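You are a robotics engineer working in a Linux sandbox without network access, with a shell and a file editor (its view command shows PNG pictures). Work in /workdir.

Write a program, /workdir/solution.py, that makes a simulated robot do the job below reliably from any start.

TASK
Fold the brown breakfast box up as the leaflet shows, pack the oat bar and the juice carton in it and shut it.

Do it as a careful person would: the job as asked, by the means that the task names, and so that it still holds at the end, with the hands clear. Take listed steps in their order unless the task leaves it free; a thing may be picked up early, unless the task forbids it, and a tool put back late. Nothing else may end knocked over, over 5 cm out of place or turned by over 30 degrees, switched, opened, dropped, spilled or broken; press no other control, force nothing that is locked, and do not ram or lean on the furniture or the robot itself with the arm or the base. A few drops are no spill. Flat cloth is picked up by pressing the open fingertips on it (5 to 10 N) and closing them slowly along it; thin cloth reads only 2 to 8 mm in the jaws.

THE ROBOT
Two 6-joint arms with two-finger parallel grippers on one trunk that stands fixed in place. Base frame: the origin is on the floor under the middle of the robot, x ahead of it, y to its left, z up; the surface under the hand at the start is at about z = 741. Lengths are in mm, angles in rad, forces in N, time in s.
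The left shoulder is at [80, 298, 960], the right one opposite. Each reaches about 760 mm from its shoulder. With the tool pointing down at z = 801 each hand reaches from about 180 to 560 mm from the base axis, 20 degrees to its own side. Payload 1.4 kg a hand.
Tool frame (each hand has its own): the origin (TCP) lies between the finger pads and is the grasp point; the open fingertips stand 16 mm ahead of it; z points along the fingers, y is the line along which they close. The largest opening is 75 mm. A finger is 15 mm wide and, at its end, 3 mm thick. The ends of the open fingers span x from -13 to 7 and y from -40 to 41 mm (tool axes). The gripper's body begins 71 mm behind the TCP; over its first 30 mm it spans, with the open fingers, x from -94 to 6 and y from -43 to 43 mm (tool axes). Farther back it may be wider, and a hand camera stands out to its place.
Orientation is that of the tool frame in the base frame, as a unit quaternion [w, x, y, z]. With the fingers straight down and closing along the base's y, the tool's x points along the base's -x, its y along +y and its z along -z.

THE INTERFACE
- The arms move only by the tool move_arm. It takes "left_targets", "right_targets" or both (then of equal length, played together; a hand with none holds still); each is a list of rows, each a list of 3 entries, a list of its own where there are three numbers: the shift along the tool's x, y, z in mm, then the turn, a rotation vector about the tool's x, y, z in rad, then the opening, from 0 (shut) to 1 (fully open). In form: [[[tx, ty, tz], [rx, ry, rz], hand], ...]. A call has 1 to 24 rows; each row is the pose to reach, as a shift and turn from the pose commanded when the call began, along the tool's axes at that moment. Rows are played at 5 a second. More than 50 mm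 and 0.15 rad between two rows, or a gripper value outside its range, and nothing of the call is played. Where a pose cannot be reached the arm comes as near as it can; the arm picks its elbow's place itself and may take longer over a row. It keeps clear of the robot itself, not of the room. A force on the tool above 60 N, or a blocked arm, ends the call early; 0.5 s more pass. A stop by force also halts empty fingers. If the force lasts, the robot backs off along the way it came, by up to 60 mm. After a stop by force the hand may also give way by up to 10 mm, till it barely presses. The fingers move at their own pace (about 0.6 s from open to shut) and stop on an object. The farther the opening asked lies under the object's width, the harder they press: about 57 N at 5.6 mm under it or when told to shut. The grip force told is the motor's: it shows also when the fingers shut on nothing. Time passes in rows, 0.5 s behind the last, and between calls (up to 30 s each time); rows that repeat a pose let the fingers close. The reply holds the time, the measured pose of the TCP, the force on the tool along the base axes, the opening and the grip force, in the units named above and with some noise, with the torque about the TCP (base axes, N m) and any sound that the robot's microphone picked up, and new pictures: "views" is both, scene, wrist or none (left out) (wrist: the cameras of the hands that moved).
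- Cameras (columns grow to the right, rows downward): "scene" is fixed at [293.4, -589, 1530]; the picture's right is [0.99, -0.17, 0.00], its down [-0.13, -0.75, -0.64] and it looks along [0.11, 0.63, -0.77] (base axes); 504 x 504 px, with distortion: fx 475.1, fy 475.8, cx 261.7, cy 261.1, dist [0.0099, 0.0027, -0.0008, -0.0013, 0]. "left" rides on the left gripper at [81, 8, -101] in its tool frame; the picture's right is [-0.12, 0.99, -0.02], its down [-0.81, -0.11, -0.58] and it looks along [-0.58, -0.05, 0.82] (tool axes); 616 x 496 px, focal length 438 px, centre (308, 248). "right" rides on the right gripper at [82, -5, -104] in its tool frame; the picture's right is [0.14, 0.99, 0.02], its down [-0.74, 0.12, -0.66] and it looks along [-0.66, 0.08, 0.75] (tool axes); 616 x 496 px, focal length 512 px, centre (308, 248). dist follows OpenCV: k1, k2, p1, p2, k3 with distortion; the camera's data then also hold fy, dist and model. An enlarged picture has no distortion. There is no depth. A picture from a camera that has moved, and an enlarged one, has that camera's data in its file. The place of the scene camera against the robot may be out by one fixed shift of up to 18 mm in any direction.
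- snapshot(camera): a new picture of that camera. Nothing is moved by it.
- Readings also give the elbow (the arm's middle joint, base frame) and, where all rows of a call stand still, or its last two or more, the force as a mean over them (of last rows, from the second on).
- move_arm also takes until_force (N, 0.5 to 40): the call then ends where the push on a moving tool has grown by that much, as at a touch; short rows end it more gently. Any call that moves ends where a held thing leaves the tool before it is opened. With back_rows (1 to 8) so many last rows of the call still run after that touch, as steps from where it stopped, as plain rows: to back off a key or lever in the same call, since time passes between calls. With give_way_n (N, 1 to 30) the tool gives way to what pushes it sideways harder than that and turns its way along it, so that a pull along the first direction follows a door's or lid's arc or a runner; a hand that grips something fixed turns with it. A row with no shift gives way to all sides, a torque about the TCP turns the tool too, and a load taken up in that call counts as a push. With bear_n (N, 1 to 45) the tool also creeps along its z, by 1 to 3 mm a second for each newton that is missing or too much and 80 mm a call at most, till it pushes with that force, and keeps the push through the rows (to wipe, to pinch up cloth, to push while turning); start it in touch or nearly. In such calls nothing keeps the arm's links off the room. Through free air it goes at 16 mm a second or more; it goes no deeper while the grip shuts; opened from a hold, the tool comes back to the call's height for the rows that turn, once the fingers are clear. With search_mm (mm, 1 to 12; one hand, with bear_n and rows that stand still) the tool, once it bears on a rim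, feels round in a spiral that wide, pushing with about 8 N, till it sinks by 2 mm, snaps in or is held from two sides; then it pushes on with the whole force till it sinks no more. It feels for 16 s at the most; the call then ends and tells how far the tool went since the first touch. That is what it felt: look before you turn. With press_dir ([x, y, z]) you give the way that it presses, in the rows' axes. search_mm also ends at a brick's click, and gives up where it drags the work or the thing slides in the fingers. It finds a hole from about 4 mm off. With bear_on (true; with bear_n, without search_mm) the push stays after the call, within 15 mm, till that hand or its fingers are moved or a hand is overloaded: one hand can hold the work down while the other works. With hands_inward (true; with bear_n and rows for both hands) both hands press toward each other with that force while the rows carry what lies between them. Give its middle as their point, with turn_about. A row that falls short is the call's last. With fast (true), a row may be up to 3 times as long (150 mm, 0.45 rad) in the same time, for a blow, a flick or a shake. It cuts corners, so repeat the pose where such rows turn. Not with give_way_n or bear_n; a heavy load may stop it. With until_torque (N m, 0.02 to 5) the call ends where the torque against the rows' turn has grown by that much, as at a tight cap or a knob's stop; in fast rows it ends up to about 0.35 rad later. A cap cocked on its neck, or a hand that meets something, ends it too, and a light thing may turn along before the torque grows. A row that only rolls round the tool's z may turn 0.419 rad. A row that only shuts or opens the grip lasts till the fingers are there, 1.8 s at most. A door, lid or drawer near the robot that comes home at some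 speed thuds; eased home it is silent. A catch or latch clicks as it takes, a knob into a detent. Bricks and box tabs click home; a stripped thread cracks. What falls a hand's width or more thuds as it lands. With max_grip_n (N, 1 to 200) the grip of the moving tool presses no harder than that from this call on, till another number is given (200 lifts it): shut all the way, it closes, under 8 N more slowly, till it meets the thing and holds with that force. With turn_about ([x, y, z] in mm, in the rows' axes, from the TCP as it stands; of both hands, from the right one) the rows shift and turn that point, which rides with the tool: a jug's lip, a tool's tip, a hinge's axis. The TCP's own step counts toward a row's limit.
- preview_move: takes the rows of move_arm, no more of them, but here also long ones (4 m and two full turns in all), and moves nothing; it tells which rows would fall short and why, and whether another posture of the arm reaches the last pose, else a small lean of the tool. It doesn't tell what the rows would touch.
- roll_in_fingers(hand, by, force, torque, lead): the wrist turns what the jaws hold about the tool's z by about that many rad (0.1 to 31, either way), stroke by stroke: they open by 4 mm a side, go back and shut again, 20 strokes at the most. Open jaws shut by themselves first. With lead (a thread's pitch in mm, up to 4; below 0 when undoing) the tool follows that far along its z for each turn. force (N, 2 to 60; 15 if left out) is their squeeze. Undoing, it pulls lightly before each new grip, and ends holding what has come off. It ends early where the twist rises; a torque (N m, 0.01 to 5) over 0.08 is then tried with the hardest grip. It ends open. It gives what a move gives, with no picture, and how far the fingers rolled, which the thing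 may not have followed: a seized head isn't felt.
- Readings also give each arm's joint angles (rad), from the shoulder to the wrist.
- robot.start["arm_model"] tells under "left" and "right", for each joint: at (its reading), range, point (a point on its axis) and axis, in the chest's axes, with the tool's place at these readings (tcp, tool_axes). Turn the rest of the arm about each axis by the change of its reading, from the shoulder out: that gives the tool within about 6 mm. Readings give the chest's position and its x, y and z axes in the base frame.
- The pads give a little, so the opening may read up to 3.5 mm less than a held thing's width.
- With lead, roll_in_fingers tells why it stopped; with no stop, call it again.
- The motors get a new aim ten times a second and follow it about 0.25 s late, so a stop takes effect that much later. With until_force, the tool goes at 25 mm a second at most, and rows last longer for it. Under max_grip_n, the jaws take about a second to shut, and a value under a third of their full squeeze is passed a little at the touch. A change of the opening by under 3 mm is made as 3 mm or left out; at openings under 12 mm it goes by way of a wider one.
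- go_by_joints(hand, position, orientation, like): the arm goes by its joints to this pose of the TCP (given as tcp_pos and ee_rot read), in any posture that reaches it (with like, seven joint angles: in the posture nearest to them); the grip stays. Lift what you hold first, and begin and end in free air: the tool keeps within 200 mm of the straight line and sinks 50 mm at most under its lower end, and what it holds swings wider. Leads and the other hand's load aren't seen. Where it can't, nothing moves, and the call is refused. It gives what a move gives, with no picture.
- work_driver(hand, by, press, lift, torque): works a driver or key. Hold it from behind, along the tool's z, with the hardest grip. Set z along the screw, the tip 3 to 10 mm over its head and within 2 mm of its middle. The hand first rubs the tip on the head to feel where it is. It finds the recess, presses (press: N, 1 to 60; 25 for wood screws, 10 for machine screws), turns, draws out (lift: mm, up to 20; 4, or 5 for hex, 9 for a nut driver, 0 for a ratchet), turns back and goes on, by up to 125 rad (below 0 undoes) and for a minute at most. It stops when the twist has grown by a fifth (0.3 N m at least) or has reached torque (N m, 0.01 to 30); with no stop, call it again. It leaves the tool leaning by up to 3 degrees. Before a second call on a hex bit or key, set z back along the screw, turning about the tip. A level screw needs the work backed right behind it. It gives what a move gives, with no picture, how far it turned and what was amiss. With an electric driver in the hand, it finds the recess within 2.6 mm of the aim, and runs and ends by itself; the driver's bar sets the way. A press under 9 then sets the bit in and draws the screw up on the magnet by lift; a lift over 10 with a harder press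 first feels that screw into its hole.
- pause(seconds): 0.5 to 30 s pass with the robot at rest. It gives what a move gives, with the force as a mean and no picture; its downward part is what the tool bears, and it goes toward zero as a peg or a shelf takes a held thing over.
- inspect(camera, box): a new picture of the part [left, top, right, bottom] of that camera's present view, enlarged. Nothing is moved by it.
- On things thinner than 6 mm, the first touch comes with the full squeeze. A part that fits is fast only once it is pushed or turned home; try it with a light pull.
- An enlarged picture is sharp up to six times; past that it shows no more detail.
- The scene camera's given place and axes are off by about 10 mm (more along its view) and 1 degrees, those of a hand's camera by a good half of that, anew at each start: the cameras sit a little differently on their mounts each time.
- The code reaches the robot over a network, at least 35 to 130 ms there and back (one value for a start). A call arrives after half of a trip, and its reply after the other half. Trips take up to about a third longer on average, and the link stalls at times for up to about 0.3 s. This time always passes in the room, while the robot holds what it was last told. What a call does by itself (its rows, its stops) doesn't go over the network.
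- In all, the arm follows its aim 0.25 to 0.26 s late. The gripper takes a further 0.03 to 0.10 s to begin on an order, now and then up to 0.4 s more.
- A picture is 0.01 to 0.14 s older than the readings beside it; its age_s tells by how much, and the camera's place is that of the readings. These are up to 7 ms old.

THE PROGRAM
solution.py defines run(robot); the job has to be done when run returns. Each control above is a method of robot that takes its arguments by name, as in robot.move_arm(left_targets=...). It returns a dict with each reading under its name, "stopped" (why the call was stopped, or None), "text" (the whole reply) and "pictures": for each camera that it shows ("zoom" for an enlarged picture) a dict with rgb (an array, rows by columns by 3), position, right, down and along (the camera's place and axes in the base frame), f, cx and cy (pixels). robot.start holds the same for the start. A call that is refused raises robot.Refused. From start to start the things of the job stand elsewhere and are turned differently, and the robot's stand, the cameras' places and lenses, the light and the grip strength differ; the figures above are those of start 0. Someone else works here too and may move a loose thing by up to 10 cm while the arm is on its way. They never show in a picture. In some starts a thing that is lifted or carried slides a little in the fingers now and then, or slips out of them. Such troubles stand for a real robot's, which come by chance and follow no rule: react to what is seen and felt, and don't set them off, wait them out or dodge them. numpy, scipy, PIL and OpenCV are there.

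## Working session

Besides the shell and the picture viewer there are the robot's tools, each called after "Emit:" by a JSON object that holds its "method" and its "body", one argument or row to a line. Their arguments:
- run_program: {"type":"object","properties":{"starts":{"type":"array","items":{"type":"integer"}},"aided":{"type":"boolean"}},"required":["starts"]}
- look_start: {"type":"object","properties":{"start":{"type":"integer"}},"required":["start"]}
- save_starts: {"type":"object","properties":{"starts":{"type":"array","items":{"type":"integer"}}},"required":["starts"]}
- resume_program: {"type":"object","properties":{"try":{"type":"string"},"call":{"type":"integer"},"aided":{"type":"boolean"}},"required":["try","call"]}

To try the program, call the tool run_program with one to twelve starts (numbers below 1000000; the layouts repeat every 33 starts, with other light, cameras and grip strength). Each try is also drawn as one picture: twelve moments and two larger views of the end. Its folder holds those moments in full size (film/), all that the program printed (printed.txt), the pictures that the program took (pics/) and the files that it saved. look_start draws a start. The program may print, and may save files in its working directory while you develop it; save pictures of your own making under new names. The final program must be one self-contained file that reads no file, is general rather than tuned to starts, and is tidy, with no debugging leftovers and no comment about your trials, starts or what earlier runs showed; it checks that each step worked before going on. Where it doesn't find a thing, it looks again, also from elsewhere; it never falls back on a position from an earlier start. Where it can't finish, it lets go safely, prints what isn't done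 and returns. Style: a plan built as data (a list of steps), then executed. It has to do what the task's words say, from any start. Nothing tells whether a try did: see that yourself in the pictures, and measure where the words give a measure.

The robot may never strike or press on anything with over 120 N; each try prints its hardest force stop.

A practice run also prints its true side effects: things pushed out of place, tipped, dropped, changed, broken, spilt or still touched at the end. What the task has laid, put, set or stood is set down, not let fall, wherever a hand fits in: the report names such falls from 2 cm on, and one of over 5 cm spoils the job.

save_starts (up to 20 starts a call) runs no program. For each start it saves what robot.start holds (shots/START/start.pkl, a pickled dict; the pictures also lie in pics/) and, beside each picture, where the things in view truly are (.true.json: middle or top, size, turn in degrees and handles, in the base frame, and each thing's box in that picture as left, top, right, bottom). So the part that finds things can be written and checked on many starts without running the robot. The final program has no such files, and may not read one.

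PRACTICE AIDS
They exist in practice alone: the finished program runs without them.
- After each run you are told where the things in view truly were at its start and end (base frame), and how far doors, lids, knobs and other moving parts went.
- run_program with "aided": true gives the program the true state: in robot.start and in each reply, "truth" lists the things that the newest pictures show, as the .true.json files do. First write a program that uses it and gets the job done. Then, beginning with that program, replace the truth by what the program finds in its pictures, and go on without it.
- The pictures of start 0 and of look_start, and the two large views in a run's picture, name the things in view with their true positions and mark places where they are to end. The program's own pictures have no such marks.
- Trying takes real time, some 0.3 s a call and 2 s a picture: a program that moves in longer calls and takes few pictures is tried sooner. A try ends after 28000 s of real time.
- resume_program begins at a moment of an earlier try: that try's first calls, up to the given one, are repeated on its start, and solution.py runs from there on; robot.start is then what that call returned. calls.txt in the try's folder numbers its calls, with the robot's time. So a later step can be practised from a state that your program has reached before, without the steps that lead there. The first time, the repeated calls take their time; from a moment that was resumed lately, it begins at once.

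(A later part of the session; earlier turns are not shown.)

```bash
cd /workdir && ls && wc -l src/*.py && cat src/a_geom.py src/b_box.py src/c_arm.py
```

```text
bak
dry.sh
pics
runs
shots
solution.py
src
start0
w
  123 src/a_geom.py
   94 src/b_box.py
  351 src/c_arm.py
  360 src/d_see.py
   84 src/e_items.py
  143 src/f_job.py
  243 src/g_prepare.py
  153 src/h_walls.py
  120 src/i_sides.py
   50 src/j_pack.py
  174 src/k_lid.py
   61 src/z_plan.py
 1956 total
"""Folds the breakfast box, packs the oat bar and the juice carton in it and shuts it.

Lengths are in mm, forces in N, joint angles in rad and all other angles in degrees. Poses are
4 x 4 matrices. The box frame has its origin on the table under the middle of the box's floor,
X toward its right wall, Y toward its lid and Z up. `side` is +1 for right and -1 for left.
"""
import copy
import itertools
import re
from collections import namedtuple
from contextlib import suppress

import cv2
import numpy as np
from numpy.linalg import inv, norm
from scipy.optimize import least_squares
from scipy.spatial.transform import Rotation


class Trouble(Exception):
    """A step cannot be carried out as planned."""


class Slip(Trouble):
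    """What was between the fingers has left them."""


# ---------------------------------------------------------------------------------- geometry

def sin(degrees):
    return np.sin(np.radians(degrees))


def cos(degrees):
    return np.cos(np.radians(degrees))


def wrap(degrees, period=360):
    return (degrees + period / 2) % period - period / 2


def unit(vectors):
    return vectors / (norm(vectors, axis=-1, keepdims=True) + 1e-12)


def shift(x=0., y=0., z=0.):
    pose = np.eye(4)
    pose[:3, 3] = x, y, z
    return pose


def spin(axis, radians):
    """Turns about the x, y or z axis (0, 1, 2), one for each angle given."""
    pose = np.empty(np.shape(radians) + (4, 4))
    pose[...] = np.eye(4)
    i, j = (axis + 1) % 3, (axis + 2) % 3
    pose[..., i, i] = pose[..., j, j] = np.cos(radians)
    pose[..., j, i] = np.sin(radians)
    pose[..., i, j] = -pose[..., j, i]
    return pose


def rx(degrees):
    return spin(0, np.radians(degrees))


def ry(degrees):
    return spin(1, np.radians(degrees))


def rz(degrees):
    return spin(2, np.radians(degrees))


def turn(vector):
    pose = np.eye(4)
    pose[:3, :3] = cv2.Rodrigues(np.array(vector, float))[0]
    return pose


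def about(point, rotation):
    return shift(*point) @ rotation @ inv(shift(*point))


def rotvec(pose):
    return Rotation.from_matrix(pose[:3, :3]).as_rotvec()


def heading(pose):
    return np.degrees(np.arctan2(pose[1, 0], pose[0, 0]))


def apply(pose, points):
    return np.asarray(points, float) @ pose[:3, :3].T + pose[:3, 3]


def blend(start, end, share):
    pose = start @ turn(share * rotvec(inv(start) @ end))
    pose[:3, 3] += share * (end[:3, 3] - start[:3, 3])
    return pose


def apart(first, second):
    """The distance (mm) and the turn (degrees) between two poses."""
    return norm(first[:3, 3] - second[:3, 3]), np.degrees(norm(rotvec(inv(first) @ second)))


X, Y, Z = np.eye(3)
BASE = np.eye(4)
DOWN = np.diag([-1., 1, -1, 1])


def aim(camera_side, lean_toward=0, lean=0):
    """A hand pointing down with its camera toward one bearing, its wrist leaning toward another."""
    return rz(lean_toward) @ ry(lean) @ rz(camera_side + 180 - lean_toward) @ DOWN


def mirrored(side, pose):
    """A right hand's pose in the box frame, or for the left side its mirror image."""
    return np.diag([side, 1, 1, 1]) @ pose @ np.diag([1, side, 1, 1])


Block = namedtuple("Block", "pose half")


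# ----------------------------------------------------------------------------------- the box

THICK = 3.
NAMES = {1: "right", -1: "left"}
Panel = namedtuple("Panel", "parent outward hinge outline")


def rectangle(x0, x1, y0, y1):
    return np.array([(x0, y0), (x1, y0), (x1, y1), (x0, y1)], float)


def die_cut():
    """The panels of the flat blank, each after the one that it hangs on."""
    def symmetric(half):
        return half + [(-x, y) for x, y in half[::-1]]

    front = symmetric([(105, -66.5), (105, -135.3), (10.8, -135.3), (9.4, -130), (4.5, -125.2)])
    flap = symmetric([(92.3, 265.3), (92.3, 306), (90.8, 314), (86, 322), (78.5, 326.7), (69.5, 328.4)])
    ear = np.array([(105, 70), (163, 70), (167, 73.8), (167, 117.5), (142, 130.6), (105, 133.2)])
    inner = [(184.1, 63.3), (250.3, 60.6), (250.3, 48.6), (253.3, 46), (253.3, 24), (250.3, 21.7)]
    inner = np.array(inner + [(x, -y) for x, y in inner[::-1]])
    wing = np.array([(97, 138.6), (107, 139.8), (116.5, 144.2), (125, 150.5), (137, 163.3),
                     (148.5, 179), (156.8, 194), (156.8, 237.3), (97, 259)])
    rows = [("floor", None, (0, 0), 0, rectangle(-108.3, 108.3, -66.5, 66.5)),
            ("front wall", "floor", (0, -1), 66.5, front),
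            ("back wall", "floor", (0, 1), 66.5, rectangle(-105, 105, 66.5, 135.8)),
            ("lid", "back wall", (0, 1), 135.8, rectangle(-97, 97, 135.8, 265.3)),
            ("flap", "lid", (0, 1), 265.3, flap)]
    for side, name in NAMES.items():
        out, flip = (side, 0), (side, 1)
        rows += [(f"{name} front ear", "front wall", out, 105, ear * (side, -1)),
                 (f"{name} back ear", "back wall", out, 105, ear * flip),
                 (f"{name} outer wall", "floor", out, 108.3, rectangle(108.3, 177.4, -67.8, 67.8) * flip),
                 (f"{name} wall top", f"{name} outer wall", out, 177.4, rectangle(177.4, 184.1, -63.6, 63.6) * flip),
                 (f"{name} inner wall", f"{name} wall top", out, 184.1, inner * flip),
                 (f"{name} wing", "lid", out, 96.8, wing * flip)]
    panels = {}
    for name, parent, outward, hinge, outline in rows:
        outline = np.array(outline, float)
        anticlockwise = cv2.contourArea(outline.astype("f"), True) > 0
        panels[name] = Panel(parent, np.array([*outward, 0.]), hinge, outline if anticlockwise else outline[::-1])
    return panels


PANELS = die_cut()
CREASES = list(PANELS)[1:]


def crease(name):
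    """A point on a panel's crease and the axis that it folds about, in the flat blank."""
    outward = PANELS[name].outward
    return outward * PANELS[name].hinge + (0, 0, THICK / 2), np.array([outward[1], -outward[0], 0])


def folded(angles):
    """For each panel, the pose that takes it from the flat blank to its folded place."""
    poses = {"floor": np.eye(4)}
    for name in CREASES:
        poses[name] = poses[PANELS[name].parent]
        if angles.get(name):
            point, axis = crease(name)
            fold = turn(axis * np.radians(angles[name]))
            fold[:3, 3] = point - fold[:3, :3] @ point
            poses[name] = poses[name] @ fold
    return poses


def swung(name, *angles):
    """The same for one panel, given the angles of the creases from the floor out to it."""
    return folded(dict(zip([other for other in CREASES if hangs_on(name, other)], angles)))[name]


def hangs_on(name, other):
    return name is not None and (name == other or hangs_on(PANELS[name].parent, other))


class Box:
    """Where the box is believed to be, and how far each crease is believed to be folded."""

    def __init__(self, pose, angles=None):
        self.pose = pose
        self.angles = {**dict.fromkeys(CREASES, 0.), **(angles or {})}

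    def panels(self):
        return {name: self.pose @ pose for name, pose in folded(self.angles).items()}

    def blocks(self):
        blocks = []
        for name, pose in self.panels().items():
            low, high = PANELS[name].outline.min(0), PANELS[name].outline.max(0)
            blocks.append(Block(pose @ shift(*(low + high) / 2, THICK / 2), np.r_[(high - low) / 2, THICK / 2]))
        return blocks


# ---------------------------------------------------------------------------------- the arms

FULL = 75.
TIP = shift(0.5, 0, 14)
TOOL = shift(-44, 0, -166.3) @ DOWN
LOWEST = np.array([-2.583, -1.536, .035, -1.536, .035, -2.059])
HIGHEST = np.array([3.019, 2.059, 3.054, 1.536, 3.107, 2.059])
STIFFNESS = np.array([80, 80, 80, 10, 10, 10.])               # N m per rad
FRICTION = np.array([6, 7.6, 6.8, 20, 19, 20]) / 1e3          # rad that a moving joint trails
LOAD_FRICTION = np.array([0, 2.15, 2.15, 10, 12, 0]) / 1e3    # the same, per N m of load
FLEX = np.array([1, 1.2, 0, 6, 6, 6]) / 1e3                   # rad per N m that the motor doesn't read
PLAY = np.array([2.8, 2.8, 2.8, 6.5, 6.5, 6.5]) / 1e3         # rad of backlash to either side
MASSES = [(1, (0, 0, 132), 1.5), (2, (122, 0, 50), 1.), (3, (0, 0, -50), .5), (4, (0, 0, -35), .4),
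          (5, (0, 0, -75), .7)]
SLACK = .15
TRUNK = Block(shift(58, 0, 830), np.array([100, 360, 45]))

# Balls that cover an arm: link, x, y, z, radius, and which way the ball moves as the jaws open.
BALLS = np.array(
    [(1, 0, 0, z, 44, 0) for z in (130, 200, 264)]
    + [(2, x, 0, 60, r, 0) for x, r in ((30, 36), (80, 35), (125, 35), (165, 35), (205, 42), (248, 48))]
    + [(3, 44, 0, -36, 37, 0), (3, 71, 0, -76, 38, 0), (4, 5, 0, 0, 37, 0)]
    + [(6, -43, 0, -145, 33, 0), (6, -44, 0, -110, 32, 0)]
    + [(6, x, y, -86, 15, 0) for x in (-82, -45, -8) for y in (-30, 30)]
    + [(6, x, 0, z, r, 0) for x, z, r in ((25, -108, 9), (45, -110, 8), (65, -114, 8), (90, -118, 17))]
    + [(6, x, y * jaw, z, r, jaw) for jaw in (-1, 1) for x, y, z, r in
       ((0, 1, 9, 5), (-3, 2, -5, 6), (-10, 4, -22, 10), (-3, 10, -52, 12), (-40, 8, -50, 12), (-82, 12, -65, 10))],
    float)


class Arm:
    """Kinematics of one arm, its calibration, and what it was last told."""

    def __init__(self, side, reply):
        self.side, self.name = side, NAMES[side]
        self.shoulder = np.array([60, -300 * side, 960.])
        self.joints = [(shift(*self.shoulder), 2, side, 0), (shift(20), 1, 1, 0), (shift(z=264), 1, 1, np.pi / 2),
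                       (shift(245, 0, 60), 1, 1, np.pi / 2), (shift(z=-74), 0, -side, np.pi / 2),
                       (np.eye(4), 2, -side, 0)]
        self.set_errors(np.zeros(23))
        self.friction, self.sag = np.ones(6), np.zeros(6)
        self.read(reply)
        self.command, self.wanted = self.q.copy(), self.q.copy()
        self.motion, self.trim, self.wrench = np.zeros(6), np.zeros(6), np.zeros(6)
        self.goal, self.opening = self.tip(), FULL
        self.in_step = False

    def set_errors(self, errors):
        """Takes the errors of the shoulder's place, the camera's mount, the joints' zeros, flex and play."""
        self.errors = errors
        self.base = shift(*errors[3:6]) @ about(self.shoulder, turn((errors[:3] + (0, -16, 0)) / 1e3))
        self.mount = shift(*errors[9:12]) @ turn(errors[6:9] / 1e3)
        self.zeros = errors[12:18] / 1e3
        self.flex = FLEX + np.r_[0, errors[[18, 19, 20, 20, 20]]] / 1e3
        self.play = PLAY + np.repeat(errors[21:], 3) / 1e3

    def read(self, reply):
        pose = shift(*reply[f"{self.name}_tcp_pos"])
        pose[:3, :3] = Rotation.from_quat(np.roll(reply[f"{self.name}_ee_rot"], -1)).as_matrix()
        q = self.inverse(pose)
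        self.q = np.delete(reply[f"{self.name}_joint angles"], 2) if q is None else q
        self.width = reply[f"{self.name}_opening"]

    def frames(self, q):
        """The poses of the six links and the tool, for one set of joint angles or many."""
        pose, frames = np.eye(4), []
        for (offset, axis, sign, zero), angle in zip(self.joints, np.transpose(q)):
            pose = pose @ offset @ spin(axis, sign * (angle - zero))
            frames.append(pose)
        return np.stack(frames + [pose @ TOOL], -3)

    def tool(self, q):
        return self.frames(q)[-1]

    def inverse(self, tool):
        wrist = tool @ inv(TOOL)
        x, y, z = wrist[:3, 3] - self.shoulder
        bearing = np.arctan2(y, x)
        rest = spin(2, -bearing) @ wrist
        pitch, roll = np.arctan2(rest[0, 2], rest[2, 2]), np.arctan2(rest[1, 0], rest[1, 1])
        out, up = np.hypot(x, y) - 20 + 74 * np.sin(pitch), z + 74 * np.cos(pitch)
        upper, fore = 264, np.hypot(245, 60)
        bend = (out ** 2 + up ** 2 - upper ** 2 - fore ** 2) / (2 * upper * fore)
        if abs(bend) > 1:
            return None
        lift = np.arctan2(out, up) - np.arctan2(fore * np.sqrt(1 - bend ** 2), upper + fore * bend)
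        elbow = np.arccos(bend) + np.arctan2(60, 245)
        return np.array([self.side * bearing, lift, elbow, pitch + np.pi - lift - elbow,
                         np.pi / 2 + self.side * np.arcsin(np.clip(rest[1, 2], -1, 1)), -self.side * roll])

    def statics(self, q):
        """The torques of gravity on the joints, and the Jacobian (m, rad) of the fingertips."""
        frames = self.frames(q)
        axes = np.array([sign * frame[:3, axis] for (_, axis, sign, _), frame in zip(self.joints, frames)])
        origins, gravity = frames[:6, :3, 3], np.zeros(6)
        for link, centre, mass in MASSES:
            lever = apply(frames[link], centre) - origins
            gravity[:link + 1] += (9.81e-3 * mass * (lever[:, 0] * axes[:, 1] - lever[:, 1] * axes[:, 0]))[:link + 1]
        return gravity, np.hstack([np.cross(axes, (frames[6] @ TIP)[:3, 3] - origins) / 1e3, axes]).T

    def true_joints(self, q, motion=0, wrench=np.zeros(6)):
        gravity, jacobian = self.statics(q)
        load = gravity - jacobian.T @ wrench
        return q + self.zeros + self.flex * load + self.play * np.clip(load / .25 - motion, -1, 1)

    def tip(self):
        """Where the middle between the fingertips truly is."""
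        return self.base @ self.tool(self.true_joints(self.q, self.motion, self.wrench)) @ TIP

    def solve(self, tip, slack=0.):
        """The joint readings that put the fingertips at a pose, or None if it is out of reach.

        A wrist joint at its end may leave the hand's turn short by `slack` rad.
        """
        exact = self.inverse(inv(self.base) @ tip @ inv(TIP))
        if exact is None:
            return None
        exact = 2 * exact - self.true_joints(exact)
        q = exact.clip(LOWEST + .07, HIGHEST - .07)
        if (abs(q - exact) > np.repeat((0, slack), 3)).any():
            return None
        for _ in range(2 * int((q != exact).any())):
            lack = ((self.tool(exact) - self.tool(q)) @ TIP)[:3, 3]
            q[:3] += np.linalg.solve(self.statics(q)[1][:3, :3], lack / 1e3)
        return q

    def order(self, q, wrench):
        """The command that brings the soft joints to q while the hand exerts a wrench."""
        self.motion = np.clip(self.motion + (q - self.wanted) / .002, -1, 1)
        self.wanted, self.wrench = q, wrench
        gravity, jacobian = self.statics(q)
        torque = jacobian.T @ wrench
        lead = self.motion * self.friction * (FRICTION + LOAD_FRICTION * abs(gravity - torque))
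        lead += self.true_joints(q) - self.true_joints(q, self.motion, wrench)
        return np.clip(q + lead + (torque - self.sag * gravity) / STIFFNESS + self.trim, LOWEST + .04, HIGHEST - .04)

    def lack(self):
        """What the joints still lack of the posture that is wanted."""
        return self.true_joints(self.wanted) - self.true_joints(self.q, self.motion, self.wrench)

    def off_goal(self):
        return apart(self.tip(), self.goal)[0]

    def insist(self, share=.7):
        """Makes the next commands lead by more, where something holds the hand back."""
        self.trim = np.clip(self.trim + share * self.lack(), -.12, .12)

    def learn_lag(self, views):
        """Learns each joint's friction and sag from how far it lagged its command in some views."""
        lags = np.array([view.command - view.q for view in views])
        gravity = np.array([self.statics(view.q)[0] for view in views])
        rubs = np.array([view.motion for view in views]) * (FRICTION + LOAD_FRICTION * abs(gravity))
        for joint, noise in enumerate(FRICTION / 3):
            causes = np.c_[rubs[:, joint], -gravity[:, joint] / STIFFNESS[joint]] / noise
            rows, values = np.vstack([causes, np.diag([3, 25])]), np.r_[lags[:, joint] / noise, 3, 0]
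            self.friction[joint], self.sag[joint] = np.linalg.lstsq(rows, values, rcond=None)[0]

    def balls(self, q, opening):
        local = np.c_[BALLS[:, 1:4], np.ones(len(BALLS))]
        local[:, 1] += BALLS[:, 5] * opening / 2
        frames = self.base @ self.frames(q + self.zeros)
        return np.einsum("...kij,kj->...ki", frames[..., BALLS[:, 0].astype(int), :3, :], local)


class Router:
    """Finds a way through free air for one arm, by its joints."""

    def __init__(self, arm, other, blocks, opening):
        self.arm, self.opening = arm, opening
        self.other = other.balls(other.q, other.opening)
        self.to_block = inv(np.array([block.pose for block in [TRUNK] + blocks]))[:, :3]
        self.half = np.array([block.half for block in [TRUNK] + blocks])

    def gaps(self, q):
        """For each posture, the gap to each block and to the other arm."""
        balls, radii = self.arm.balls(q, self.opening), BALLS[:, 4]
        local = np.einsum("bij,nkj->nkbi", self.to_block[..., :3], balls[:, 6:]) + self.to_block[..., 3]
        blocks = (norm(np.maximum(abs(local) - self.half, 0), axis=-1) - radii[6:, None]).min(1)
        other = (norm(balls[:, :, None] - self.other, axis=-1) - radii[:, None] - radii).min((1, 2))
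        return np.c_[blocks, other - 18]

    def length(self, start, end):
        return norm(self.arm.balls(start, 0) - self.arm.balls(end, 0), axis=-1).max(-1)

    def route(self, start, end):
        """The postures to pass, ending with `end`. Near its ends the way may be as tight as they are."""
        ends = np.array([start, end])
        at_ends = self.gaps(ends) - 2

        def free(first, second, margin):
            q = np.linspace(first, second, int(self.length(first, second) / 14) + 3)
            allowed = [gap + .25 * self.length(q, posture)[:, None] for posture, gap in zip(ends, at_ends)]
            return (self.gaps(q) >= np.minimum(np.minimum(*allowed), margin)).all()

        if free(start, end, 22):
            return [end]
        random = np.random.default_rng(0)
        detours = [(out, -up, fold * up, 0, 0, 0) for out in (.25, 0, -.25, -.5) for up in (.05, .3, .6) for fold in (0, 1)]
        detours += list(random.normal(size=(30, 6)) * random.uniform(.1, .45, (30, 1)))
        vias = (np.linspace(start, end, 5)[:, None] + detours).reshape(-1, 6)
        vias = vias.clip(LOWEST + (1, .9, .45, .5, .25, .15), HIGHEST - (1, .3, .4, .1, .25, .15))
        vias = vias[self.gaps(vias).min(1) > 22]
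        vias = vias[np.argsort(self.length(vias, start) + self.length(vias, end))]
        for margin in (22, 10):
            after, before = [], []
            for via in vias:
                from_start, to_end = free(start, via, margin), free(via, end, margin)
                if from_start and to_end:
                    return [via, end]
                after += [via] * int(from_start)
                before += [via] * int(to_end)
            for first, second in itertools.product(after[:45:3], before[:45:3]):
                if free(first, second, margin):
                    return [first, second, end]
        raise Trouble(f"the {self.arm.name} arm finds no free way")


# A waypoint: the fingertips' pose, the opening, and the force and moment (N m) to exert there.
# A pose or an opening that is left out stays as it is.
At = namedtuple("At", "pose opening force moment", defaults=(None, None, (0, 0, 0), (0, 0, 0)))


class Rig:
    """Moves the arms along true poses, making up for their soft joints."""

    def __init__(self, robot):
        self.robot = robot
        self.arms = {side: Arm(side, robot.start) for side in NAMES}
        self.clicks = 0

    def call(self, control, **arguments):
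        try:
            reply = getattr(self.robot, control)(**arguments)
        except self.robot.Refused as refusal:
            raise Trouble(f"{control} was refused: {refusal}") from refusal
        if "left_tcp_pos" in reply:
            for arm in self.arms.values():
                arm.read(reply)
        self.clicks += sum(line.count("click") for line in reply["text"].splitlines() if line.startswith("heard"))
        return reply

    def play(self, rows, **options):
        """Sends {arm: [(joint command, opening), ...]} to the robot.

        The robot also stops where card merely slides off a finger. The rows then go on from there.
        """
        stops = 0
        while any(rows.values()):
            targets = {}
            for arm, steps in rows.items():
                start = inv(arm.tool(arm.command))
                moves = [(start @ arm.tool(q), opening) for q, opening in steps[:24]]
                targets[f"{arm.name}_targets"] = [[move[:3, 3].tolist(), rotvec(move).tolist(), opening / FULL]
                                                  for move, opening in moves]
            reply = self.call("move_arm", **targets, **options)
            reason = reply["stopped"] or "out of reach" in reply["text"] and "a pose was out of reach"
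            if not reason:
                for arm, steps in rows.items():
                    arm.command = steps[:24][-1][0]
                rows = {arm: steps[24:] for arm, steps in rows.items()}
                continue
            slid, stops = re.search(r"row (\d+).*held thing", reason), stops + 1
            first, count = int(slid[1]) - 1 if slid else 0, max(map(len, rows.values()))
            rows = {arm: rows.get(arm, [(arm.command, arm.opening)] * count)[first:] for arm in self.arms.values()}
            for arm in rows:
                arm.command, arm.in_step = arm.q, False  # after a stop both arms hold where they are
            lost = any(f"{arm.name} hand" in reason and steps[0][1] == 0 and not 1.3 < arm.width < 11
                       for arm, steps in rows.items())
            if not slid or lost or stops > 8:
                for arm in rows:
                    arm.wanted, arm.goal, arm.wrench, arm.trim = arm.q, arm.tip(), np.zeros(6), np.zeros(6)
                raise (Slip if slid else Trouble)(reason)
            lead_in = {arm: [] for arm in rows}
            self.extend(lead_in, {arm: steps[0][0] for arm, steps in rows.items()})
            rows = {arm: [(q, steps[0][1]) for q, _ in lead_in[arm]] + steps for arm, steps in rows.items()}

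    @staticmethod
    def extend(rows, commands):
        """Adds one command for each arm to the rows, in as many rows as the robot needs for it."""
        last = {arm: rows[arm][-1][0] if rows[arm] else arm.command for arm in rows}
        steps = np.array([apart(arm.tool(last[arm]), arm.tool(commands[arm])) for arm in rows])
        count = int((steps / (46, 8)).max()) + 1
        for arm in rows:
            rows[arm] += [(q, arm.opening) for q in np.linspace(last[arm], commands[arm], count + 1)[1:]]

    def move(self, paths, frame, speed=150, dwell=0, **options):
        """Takes arms together along straight lines through their waypoints, given in a frame."""
        rows = {arm: [] for arm in paths}
        for index in range(max(map(len, paths.values()))):
            legs, seconds = {}, 0
            for arm, path in paths.items():
                point = path[min(index, len(path) - 1)]
                point = point if isinstance(point, At) else At(point)
                goal = arm.goal if point.pose is None else frame @ point.pose
                wrench = np.r_[frame[:3, :3] @ point.force, frame[:3, :3] @ point.moment]
                arm.opening = arm.opening if point.opening is None else float(point.opening)
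                legs[arm] = arm.goal, goal, arm.wrench, wrench
                distance, angle = apart(arm.goal, goal)
                seconds = max(seconds, distance / speed, angle / 35, norm((wrench - arm.wrench)[:3]) / 20)
            for share in np.linspace(0, 1, max(1, int(np.ceil(5 * seconds - .01))) + 1)[1:]:
                commands = {}
                for arm, (start, goal, before, after) in legs.items():
                    arm.goal = blend(start, goal, share)
                    q = arm.solve(arm.goal, SLACK)
                    if q is None:
                        raise Trouble(f"the {arm.name} arm cannot reach {arm.goal[:3, 3].round()}")
                    commands[arm] = arm.order(q, before + share * (after - before))
                self.extend(rows, commands)
        self.play({arm: steps + steps[-1:] * dwell for arm, steps in rows.items()}, **options)

    def resume_step(self, arm):
        """Gives an arm in free air an absolute command, so that the relative ones add up again."""
        tool = arm.tool(arm.command)
        self.call("go_by_joints", hand=arm.name, position=tool[:3, 3].tolist(),
                  orientation=np.roll(Rotation.from_matrix(tool[:3, :3]).as_quat(), 1).tolist(),
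                  like=np.insert(arm.command, 2, 0).tolist())
        arm.in_step = True

    def travel(self, arm, tip, blocks, opening=None):
        """Takes an arm through free air to a pose, round the blocks and the other arm."""
        end = arm.solve(tip, SLACK)
        if end is None:
            raise Trouble(f"the {arm.name} arm cannot reach {tip[:3, 3].round()}")
        opening = arm.opening if opening is None else float(opening)
        router = Router(arm, self.arms[-arm.side], blocks, max(opening, arm.opening))
        route = router.route(arm.wanted, end)
        if not arm.in_step:
            self.resume_step(arm)
        rows, arm.opening, arm.goal, arm.trim = {arm: []}, opening, tip, np.zeros(6)
        for via in route:
            start = arm.wanted
            count = int(max(router.length(start, via) / 26, norm(via - start) / .1)) + 3
            for share in (1 - cos(np.linspace(0, 180, count)[1:])) / 2:
                self.extend(rows, {arm: arm.order(start + share * (via - start), np.zeros(6))})
        self.play({arm: rows[arm] + rows[arm][-1:]})

    def settle(self, arm):
        """Works off what a hand still lacks of its goal."""
        for _ in range(2):
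            error = arm.lack()
            if arm.off_goal() < .8:
                return
            off = abs(error) > np.array([1, 1, 1, 2, 2, 6]) * 1.2e-3
            onward = np.sign(error) * arm.motion > .9
            arm.motion = np.where(off, np.sign(error), arm.motion)
            fresh = np.where(onward, arm.command + error, arm.order(arm.wanted, arm.wrench))
            rows = {arm: []}
            self.extend(rows, {arm: np.where(off, fresh, arm.command)})
            self.play({arm: rows[arm] + rows[arm][-1:]})
```

```bash
cd /workdir && cat src/d_see.py src/e_items.py
```

```text
# ------------------------------------------------------------------------------------ seeing

CARD_WARMTH = .42  # log(red / blue) of the card against the grey table
# Cross-sections of a finger and of the gripper's body: z, least x, thickness.
FINGER_SECTIONS = [(17, -6, 3.5), (-1, -10, 7), (-21, -23, 14), (-51, -66, 26), (-71, -94, 28)]


def camera_pose(picture):
    pose = shift(*picture["position"])
    pose[:3, :3] = Rotation.from_matrix(np.transpose([picture[k] for k in ("right", "down", "along")])).as_matrix()
    return pose


def sample(image, pixels):
    pixels = pixels.astype("f")
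    return cv2.remap(image, pixels[..., 0], pixels[..., 1], cv2.INTER_LINEAR, borderValue=np.nan)


class Camera:
    """A hand's camera: its place on the tool, and the colour that it gives to grey things."""

    def __init__(self, arm, picture):
        self.arm, self.white = arm, np.ones(3, "f")
        self.on_tool = inv(arm.tool(arm.q)) @ camera_pose(picture)

    def pose(self, view):
        arm = self.arm
        return arm.base @ arm.tool(arm.true_joints(view.q, view.motion, view.wrench)) @ self.on_tool @ arm.mount

    def tip_to_see(self, point, orientation, distance):
        """The fingertips' pose that shows a point just above the fingers."""
        camera = orientation @ inv(TIP) @ self.on_tool
        return shift(*(point - apply(camera, unit(np.array([0, -.2, 1])) * distance))) @ orientation

    def learn_white(self, views):
        """Takes the table's colour for grey, or the fingers' where the table is burnt out."""
        table = np.vstack([view.raw[::4, ::4][~view.hidden[::4, ::4]] for view in views])
        warmth = np.log(table[:, 0] / table[:, 2])
        table = table[abs(warmth - np.percentile(warmth, 20)) < .08]
        if np.mean(table.max(1) > 250) > .8:
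            table = np.vstack([view.raw[view.hidden][::16] for view in views])
        self.white = np.median(table[table.max(1) <= 250], 0)


class View:
    """One picture of a hand's camera, with the pixels marked that the robot itself hides."""

    def __init__(self, camera, picture, other):
        arm = camera.arm
        q = arm.inverse(camera_pose(picture) @ inv(camera.on_tool))
        self.camera, self.q = camera, arm.q if q is None else q
        self.command, self.motion, self.wrench = arm.command, arm.motion, arm.wrench
        self.pose = camera.pose(self)
        self.focal, self.centre = picture["f"], np.array([picture["cx"], picture["cy"]]) - .5
        self.raw = cv2.GaussianBlur(picture["rgb"].astype("f"), (0, 0), .7) + 1
        hidden = np.zeros(self.raw.shape[:2], "uint8")
        tool = self.pose @ inv(camera.on_tool @ arm.mount)
        hulls = [list(itertools.product((-94, 12), (-60, 60), (-68, -85)))]
        for jaw, pair in itertools.product((1, -1), zip(FINGER_SECTIONS, FINGER_SECTIONS[1:])):
            hulls.append([(x, jaw * (arm.width / 2 + y), z) for z, back, thick in pair
                          for x in (back, 7) for y in (-1, thick)])
        for hull in hulls:
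            pixels = self.project(apply(tool, hull))[0].clip(-5000, 5000)
            cv2.fillConvexPoly(hidden, cv2.convexHull(pixels.astype("int32")), 1)
        for pixel, depth, radius in zip(*self.project(other.balls(other.q, other.width)), BALLS[:, 4]):
            if depth > radius and abs(pixel).max() < 2000:
                cv2.circle(hidden, pixel.astype(int), int(1.15 * radius * self.focal / depth), 1, -1)
        self.hidden = cv2.dilate(hidden, np.ones((13, 13))) > 0

    def moved(self, change):
        view = copy.copy(self)
        view.pose = self.pose @ change
        return view

    def project(self, points):
        local = (points - self.pose[:3, 3]) @ self.pose[:3, :3]
        return local[..., :2] / np.maximum(local[..., 2:], 1) * self.focal + self.centre, local[..., 2]

    def rays(self, pixels):
        return np.c_[(pixels - self.centre) / self.focal, np.ones(len(pixels))] @ self.pose[:3, :3].T

    def on_level(self, pixels, height):
        rays = self.rays(pixels)
        return self.pose[:3, 3] + rays * ((height - self.pose[2, 3]) / np.minimum(rays[:, 2:], -.01))

    def card(self):
        """For each pixel 1 where it shows card, 0 where it doesn't, and NaN where it is hidden."""
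        red, green, blue = cv2.split(self.raw / self.camera.white)
        warmth = np.log(red / blue)
        card = (warmth / CARD_WARMTH - .5) * 1.6 + .5
        burnt = (self.raw[..., 0] > 251) * np.minimum((253 - self.raw[..., 2]) / 16, warmth / .07)
        card = np.maximum(card, burnt).clip(0, 1) * (red > .95 * green).astype("f")
        card[self.hidden | (self.raw.max(-1) < 14)] = np.nan
        return card

    def darkness(self):
        """How much darker each pixel is than the ground around it, as on slots and cut edges."""
        grey = cv2.GaussianBlur(self.raw[..., 1], (0, 0), .8)
        dark = 1 - grey / cv2.morphologyEx(grey, cv2.MORPH_CLOSE, np.ones((17, 17)))
        dark[self.hidden] = np.nan
        return dark


def blank_map():
    """The shape of the flat blank, at two cells a millimetre."""
    cells = np.zeros((1400, 1400), "uint8")
    for panel in PANELS.values():
        cv2.fillPoly(cells, [np.round((panel.outline + 350) * 32).astype("int32")], 1, shift=4)
    return cells > 0


def on_blank(points):
    cells = np.round((points + 350) * 2).astype(int)
    return BLANK[cells[:, 1], cells[:, 0]]


def rim_samples(step=3.5):
    """Points along all panels' edges: the panel's number, the point, and the outward direction."""
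    rows = []
    for number, panel in enumerate(PANELS.values()):
        for start, end in zip(panel.outline, np.roll(panel.outline, -1, 0)):
            count, (x, y) = int(norm(end - start) / step), unit(end - start)
            rows += [(number, *(start + (end - start) * (k + .5) / count), 0, y, -x, 0) for k in range(count)]
    rows = np.array(rows)
    return rows[:, 0].astype(int), rows[:, 1:4], rows[:, 4:]


BLANK = blank_map()
RIM_PANEL, RIM_POINT, RIM_OUTWARD = rim_samples()
FLUTED = (abs(RIM_OUTWARD[:, 1]) > .8) & ~on_blank(RIM_POINT + 1.2 * RIM_OUTWARD)  # cut edges with dark flutes
SLOT_POINT = np.array([(x, y * s, THICK - .5) for x in (-101.5, 101.5) for s in (-1, 1) for y in range(25, 47, 3)])
MOVES_WITH = np.array([[hangs_on(name, other) for other in CREASES] for name in PANELS])


def ray_lengths(panels, origin, rays):
    """How far each ray runs till it meets each of the panels; infinite where it misses."""
    lengths = np.full((len(rays), len(panels)), np.inf)
    for column, (name, pose) in enumerate(panels.items()):
        start, way = (origin - pose[:3, 3]) @ pose[:3, :3], rays @ pose[:3, :3] + 1e-12
        outline = PANELS[name].outline
        low, high = (np.r_[outline.min(0), 0] - start) / way, (np.r_[outline.max(0), THICK] - start) / way
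        near, far = np.minimum(low, high).T, np.maximum(low, high).T
        enter, leave = np.maximum(np.maximum(*near[:2]), near[2]), np.minimum(np.minimum(*far[:2]), far[2])
        through = np.flatnonzero((enter < leave) & (enter > 0))
        hit = through[on_blank(start + way[through] * (enter + leave)[through, None] / 2)]
        lengths[hit, column] = enter[hit]
    return lengths


def find_flat(views, guess, reach, turns):
    """Lays the blank's shape over the views seen from above. Gives its best pose near a guess."""
    cell, half = 5, 350
    axis = np.arange(-half - reach, half + reach + 1, cell)
    ground = apply(guess, np.dstack([*np.meshgrid(axis, axis), np.full((len(axis),) * 2, THICK)]))
    votes = np.array([sample(view.card(), view.project(ground)[0]) - .5 for view in views])
    votes = np.nansum(votes, 0) / np.maximum(np.isfinite(votes).sum(0), 1)
    shape = cv2.resize(BLANK.astype("f"), (141, 141), interpolation=cv2.INTER_AREA)
    found = []
    for angle in turns:
        turned = cv2.warpAffine(shape, cv2.getRotationMatrix2D((70, 70), -float(angle), 1), (141, 141))
        _, score, _, place = cv2.minMaxLoc(cv2.matchTemplate(votes.astype("f"), turned, cv2.TM_CCORR))
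        found.append((2 * score / shape.sum(), angle, place))
    score, angle, place = max(found)
    return guess @ shift(*(np.array(place) * cell - reach)) @ rz(angle), score


class Fit:
    """Fits the folding box to the card's outline, its fluted edges and the floor's slots in some views.

    `loose` holds how far the box's pose may be off (x, y, z in mm, then turns in degrees), and
    `creases` the same for those creases that may have moved.
    """

    OFFSETS = np.arange(-44., 45)
    VIEW_ERRORS = (.6, .6, .6, .2, .2, .2, .4)  # a camera's shift and turn, and the outline's bias

    def __init__(self, box, views, loose, creases=None, idle=1.):
        self.start, self.views = box, views
        self.cues = [(view.card(), view.darkness()) for view in views]
        spread = np.r_[loose, [(creases or {}).get(name, idle) for name in CREASES], self.VIEW_ERRORS * len(views)]
        self.change, self.covariance = np.zeros(len(spread)), np.zeros((len(spread),) * 2)
        for share in (1, .7, .45, .3, .18, .1, .05, .02, 0, 0):
            self.step(spread, self.covariance + np.diag(share * spread) ** 2)
        self.box = self.moved_box()

    def moved_box(self):
        angles = {name: self.start.angles[name] + change for name, change in zip(CREASES, self.change[6:])}
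        return Box(self.start.pose @ shift(*self.change[:3]) @ turn(np.radians(self.change[3:6])), angles)

    def step(self, spread, doubt):
        box = self.moved_box()
        found = [self.match(box, number, doubt) for number in range(len(self.views))]
        slopes, misses, scales, self.panel = (np.concatenate(column) for column in zip(*found))
        self.agrees = abs(misses) < 2.5 * np.minimum(scales, 1.5)
        seen = np.isfinite(misses)
        slopes, misses, scales, update = slopes[seen], misses[seen], scales[seen], np.zeros(len(spread))
        for tighten in (1.5, .8, .5):
            left = (misses - slopes @ update) / np.maximum(scales * tighten, .7)
            weighted = slopes.T / (1 + left ** 2) / (2.5 * scales) ** 2
            self.covariance = inv(weighted @ slopes + np.diag(spread ** -2))
            update = self.covariance @ (weighted @ misses - self.change / spread ** 2)
        self.change += update

    @staticmethod
    def landmarks(panels, eye):
        """Points on the box's edges and slots: their places, directions and panels, and which are for the outline."""
        poses = np.array(list(panels.values()))[RIM_PANEL]
        points = np.einsum("nij,nj->ni", poses[:, :3, :3], RIM_POINT) + poses[:, :3, 3]
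        outward, up = np.einsum("nij,nj->ni", poses[:, :3, :3], RIM_OUTWARD), poses[:, :3, 2]
        above, outside = ((unit(eye - points) * axis).sum(1, keepdims=True) for axis in (up, outward))
        along, fluted = np.cross(up, outward) * np.sign(above), FLUTED & (outside[:, 0] > .4)
        panel = np.r_[RIM_PANEL, RIM_PANEL[fluted], np.zeros(len(SLOT_POINT), int)]
        return (np.vstack([points + THICK * up * (above * outside < 0), (points + THICK / 2 * up)[fluted],
                           apply(panels["floor"], SLOT_POINT)]),
                np.vstack([along, along[fluted], 0 * SLOT_POINT + panels["floor"][:3, 1]]),
                panel, np.arange(len(panel)) < len(RIM_PANEL))

    def match(self, box, number, doubt):
        """Seeks each landmark across its own direction in one view."""
        view, panels = self.views[number], box.panels()
        own = slice(22 + 7 * number, 29 + 7 * number)
        error = self.change[own]
        view = view.moved(shift(*error[:3]) @ turn(np.radians(error[3:6])))
        eye = view.pose[:3, 3]
        points, along, panel, rim = self.landmarks(panels, eye)
        pixels, depth = view.project(points)
        along = view.project(points + along)[0] - pixels
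        across = unit(along) @ [[0, 1], [-1, 0]]
        shown = np.flatnonzero((depth > 40) & (abs(pixels - view.centre) < view.centre - 4).all(1))
        beside = ray_lengths(panels, eye, view.rays((pixels + 2 * across * rim[:, None])[shown])).min(1)
        beyond = ray_lengths(panels, eye, view.rays((pixels + 7 * across)[shown])).min(1)
        shown = shown[np.where(rim[shown], np.isinf(np.minimum(beside, beyond)), beside > depth[shown] - 4)]
        points, pixels, depth, along, across, panel, rim = (
            values[shown] for values in (points, pixels, depth, along, across, panel, rim))
        if not len(shown):
            return np.zeros((0, len(doubt))), depth, depth, panel

        pull = np.c_[across * view.focal, -(across * (pixels - view.centre)).sum(1)] / depth[:, None]
        pull = pull @ view.pose[:3, :3].T
        slopes = np.zeros((len(points), len(doubt)))
        slopes[:, :6] = self.pose_slopes(box.pose, points, pull)
        slopes[:, own] = np.c_[-self.pose_slopes(view.pose, points, pull), rim]
        for column, name in enumerate(CREASES):
            point, axis = crease(name)
            twist = np.cross(points - apply(panels[name], point), pull) @ panels[name][:3, :3] @ axis
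            slopes[:, 6 + column] = np.radians(twist) * MOVES_WITH[panel, column]
        scales = np.sqrt((slopes @ doubt * slopes).sum(1) + .5 + (.25 * view.focal / depth) ** 2)

        lines = pixels[:, None] + across[:, None] * (self.OFFSETS + (error[6] - .4) * rim[:, None])[..., None]
        card, dark = self.cues[number]
        card, dark = sample(card, lines), np.max([sample(dark, lines + k * along[:, None]) for k in (-2.4, 0, 2.4)], 0)
        width = len(self.OFFSETS) - 6
        edge = sum(card[:, 3 - k:][:, :width] - card[:, 3 + k:][:, :width] for k in (1, 2, 3)) / 3
        line = sum(dark[:, k:][:, :width] * weight for k, weight in enumerate((1, 2, 3, 4, 3, 2, 1))) / 9
        answer, offsets = np.where(rim[:, None], edge, line), self.OFFSETS[3:-3]
        clear = np.isfinite(answer[:, width // 2])
        answer = np.nan_to_num(answer, nan=9)
        before, here, after = answer[:, :-2], answer[:, 1:-1], answer[:, 2:]
        reach = abs(offsets[1:-1]) / (2.5 * scales[:, None] + 2)
        merit = ((here >= before) & (here > after) & (here > .4) & (here < 9) & (reach < 1)) * (here - .3 * reach)
        rows, best = np.arange(len(points)), merit.argmax(1)
        before, here, after = before[rows, best], here[rows, best], after[rows, best]
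        misses = offsets[1 + best] + (after - before) / np.maximum(4 * here - 2 * before - 2 * after, 1e-3)
        misses[merit[rows, best] <= 0] = np.nan
        keep = clear | np.isfinite(misses)
        return slopes[keep], misses[keep], scales[keep], panel[keep]

    @staticmethod
    def pose_slopes(pose, points, pull):
        return np.c_[pull @ pose[:3, :3], np.radians(np.cross(points - pose[:3, 3], pull) @ pose[:3, :3])]

    def support(self, name="floor"):
        """The share of the landmarks in sight, on a panel and on all that hang on it, that were found."""
        chosen = np.array([hangs_on(panel, name) for panel in PANELS])[self.panel]
        return self.agrees[chosen].sum() / max(chosen.sum(), 8)

    def doubt(self, name):
        return np.sqrt(np.diag(self.covariance)[6 + CREASES.index(name)])


class Calibration:
    """Finds the arms' errors and the flat blank's place from many views of the blank."""

    SPREAD = np.r_[[6] * 3, 12, 4, 4, [10] * 3, 4, 4, 9, [15] * 3, [45] * 3, .7, 1.2, 3, 1, 2]

    def __init__(self, cameras, guess):
        self.cameras, self.guess, self.place = cameras, guess, guess
        self.sightings, self.values = [], np.zeros(50)

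    def add(self, view):
        """Fits the blank in a view and, if it fits, solves anew."""
        view.pose = view.camera.pose(view)
        rough, _ = find_flat([view], self.place, 50, np.arange(-10, 11, 2))
        fit = max((Fit(Box(pose), [view], (10, 10, 15, 4, 4, 3), idle=.01) for pose in (self.place, rough)),
                  key=lambda fit: fit.agrees.sum())
        if fit.support() > .6 and fit.agrees.sum() > 50:
            weight = np.linalg.cholesky(inv(fit.covariance[:6, :6])).T
            self.sightings.append((view, inv(view.pose) @ fit.box.pose, weight))
            self.solve()
        return fit

    def misfits(self, values):
        self.place = self.guess @ shift(*values[:3]) @ rz(values[3])
        for camera, errors in zip(self.cameras, values[4:].reshape(2, -1)):
            camera.arm.set_errors(errors)
        rows = []
        for view, seen, weight in self.sightings:
            error = inv(self.place) @ view.camera.pose(view) @ seen
            rows.append(weight @ np.r_[error[:3, 3], np.degrees(rotvec(error))])
        return np.array(rows)

    def solve(self):
        spread = np.r_[100, 100, 30, 20, self.SPREAD, self.SPREAD]
        rows = self.misfits(self.values)
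        slopes = np.stack([(self.misfits(self.values + .1 * step) - rows) * 10 for step in np.eye(50)], -1)
        weights = np.ones(len(rows))
        for _ in range(6):
            weighted = slopes * weights[:, None, None]
            update = -np.linalg.solve(np.einsum("nki,nkj->ij", weighted, slopes) + np.diag(spread ** -2.),
                                      np.einsum("nki,nk->i", weighted, rows) + self.values / spread ** 2)
            weights = 1 / (1 + (norm(rows + slopes @ update, axis=1) / 4) ** 4)
        self.values = self.values + update
        self.misfits(self.values)

    def agreeing(self, camera):
        """How many of a camera's sightings the solution explains."""
        if not self.sightings:
            return 0
        misfits = norm(self.misfits(self.values), axis=1)
        return sum(view.camera is camera and misfit < 5 for (view, _, _), misfit in zip(self.sightings, misfits))


class Cover:
    """Scores a box by how much more card than other things it covers in some views."""

    def __init__(self, views, level):
        pixels = np.mgrid[4:616:10, 4:496:10].reshape(2, -1).T
        self.probes = []
        for view in views:
            vote = view.card()[pixels[:, 1], pixels[:, 0]] - .5
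            on_table = (abs(view.on_level(pixels, level)[:, :2] - (440, 0)) < (220, 460)).all(1)
            vote = np.where(on_table | (vote < 0), vote, vote / 3)
            self.probes.append((view.pose[:3, 3], view.rays(pixels[np.isfinite(vote)]), vote[np.isfinite(vote)]))

    def score(self, box):
        panels = box.panels()
        return sum(vote[np.isfinite(ray_lengths(panels, eye, rays)).any(1)].sum() for eye, rays, vote in self.probes)

    def search(self, box):
        """Slides and turns the box on the table, coarse to fine, till it scores best."""
        def moved(change):
            return Box(box.pose @ shift(*25 * change[:2]) @ rz(6 * change[2]), box.angles)

        best = np.zeros(3)
        for (scale, count), axis in itertools.product(((1, 3), (1, 2), (.5, 2), (.5, 1), (.25, 1)), np.eye(3)):
            best = max((best + step * scale * axis for step in range(-count, count + 1)),
                       key=lambda change: self.score(moved(change)) - .2 * change @ change)
        return moved(best)


class Item:
    """A thing to pack. Its pose is on the table under its middle, with x along its length."""

    CORNERS = np.array(list(itertools.product((-.5, .5), (-.5, .5), (0, 1))))
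    WAYS = np.c_[cos(np.arange(0, 360, 10)), sin(np.arange(0, 360, 10))]

    def __init__(self, name, size, weight, grip, colour):
        self.name, self.weight, self.grip, self.colour = name, weight, grip, colour
        self.usual = self.size = np.array(size, float)
        self.pose = None

    def block(self):
        return Block(self.pose @ shift(z=self.size[2] / 2), self.size / 2)

    def mask(self, view):
        tones = np.log(view.raw / view.camera.white)
        return (self.colour(*cv2.split(tones)) & ~view.hidden & (view.raw.max(-1) > 25)).astype("uint8")

    def spot(self, view, level):
        """The likeliest patch of this thing's colour on the table: its merit, place and outline."""
        mask, balanced = self.mask(view), view.raw / view.camera.white
        grey = (np.ptp(np.log(balanced), axis=-1) < .17) & (balanced[..., 1] > .4)
        count, labels = cv2.connectedComponents(cv2.dilate(mask, np.ones((45, 45))))
        found = []
        for label in np.flatnonzero(np.bincount(labels[mask > 0], minlength=count) > 150):
            hull = cv2.convexHull(np.argwhere((labels == label) & (mask > 0))[:, ::-1].astype("int32"))[:, 0]
            ground = view.on_level(hull, level + self.size[2] / 2)
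            place, sides, _ = cv2.minAreaRect(ground[:, :2].astype("f"))
            ring = cv2.polylines(np.zeros_like(mask), [hull], True, 1, 30)
            ring = (cv2.fillConvexPoly(ring, hull, 0) > 0) & ~view.hidden
            fill = max(sides) / self.usual[0]
            if 130 < place[0] < 740 and abs(place[1]) < 660 and .3 < fill < 1.9 and grey[ring].mean() > .3:
                found.append((grey[ring].mean() * min(fill, 1), np.array([*place, level]), hull))
        return max(found, key=lambda entry: entry[0], default=None)

    def measure(self, views, level):
        """Fits a brick to the outlines in some views. Gives how well it fits, in mm."""
        spots = [(view, *spot[1:]) for view in views if (spot := self.spot(view, level))]
        if not spots:
            return np.inf
        sights = []
        for view, place, hull in spots:
            edge = cv2.dilate(np.pad(view.hidden[1:-1, 1:-1], 1, constant_values=1).astype("uint8"), np.ones((13, 13)))
            outermost = hull[(hull @ self.WAYS.T).argmax(0)]
            sights.append((view, (outermost * self.WAYS).sum(1), edge[outermost[:, 1], outermost[:, 0]] > 0,
                           view.project(place)[1] / view.focal))

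        def brick(values, shape):
            return shift(*values[:2], level) @ rz(values[2]), shape * (1 + values[[3, 3, 4]] / 100)

        def misfit(values, shape):
            pose, size = brick(values, shape)
            rows = [values[3:] / 2 + (values[3:] / 8) ** 5]
            for view, extent, cut, scale in sights:
                over = ((view.project(apply(pose, self.CORNERS * size))[0] @ self.WAYS.T).max(0) - extent) * scale - .5
                rows.append(np.where(over < 0, over, ~cut * over / (1 + abs(over)) ** .7))
            return np.concatenate(rows)

        fits = [(least_squares(misfit, [*spots[0][1][:2], angle, 0, 0], args=(shape,), max_nfev=30), shape)
                for shape in (self.usual, self.usual[[0, 2, 1]]) for angle in (0, 45, 90, 135)]
        best, shape = min(fits, key=lambda entry: entry[0].cost)
        self.pose, self.size = brick(best.x, shape)
        whole = sum(np.mean(~cut) for _, _, cut, _ in sights)
        return np.sqrt(np.mean(best.fun ** 2)) if whole > .85 else 9.

    def seen_at(self, pose, view, slack):
        """Whether a view shows this thing's colour at a pose, and next to none just beside it."""
        def count(margin):
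            corners = view.project(apply(pose, self.CORNERS * (self.size + (2 * margin, 2 * margin, 2))))[0]
            hull = cv2.convexHull(corners.clip(-5000, 5000).astype("int32"))
            area = cv2.fillConvexPoly(np.zeros_like(mask), hull, 1) & ~view.hidden
            return (mask & area).sum(), area.sum()

        mask = self.mask(view)
        (within, area), (near, _), (around, _) = count(0), count(slack), count(slack + 20)
        return within > .08 * area + 50 and near > .96 * around


def breakfast():
    return {"oat bar": Item("oat bar", (111, 38, 18), .4, 6, lambda r, g, b: (g - r > .17) & (g - b > .08)),
            "juice carton": Item("juice carton", (82.5, 48, 31), 1.3, 10,
                                 lambda r, g, b: (r - b > .7) & (r - g > .3) & (r > -1))}
```

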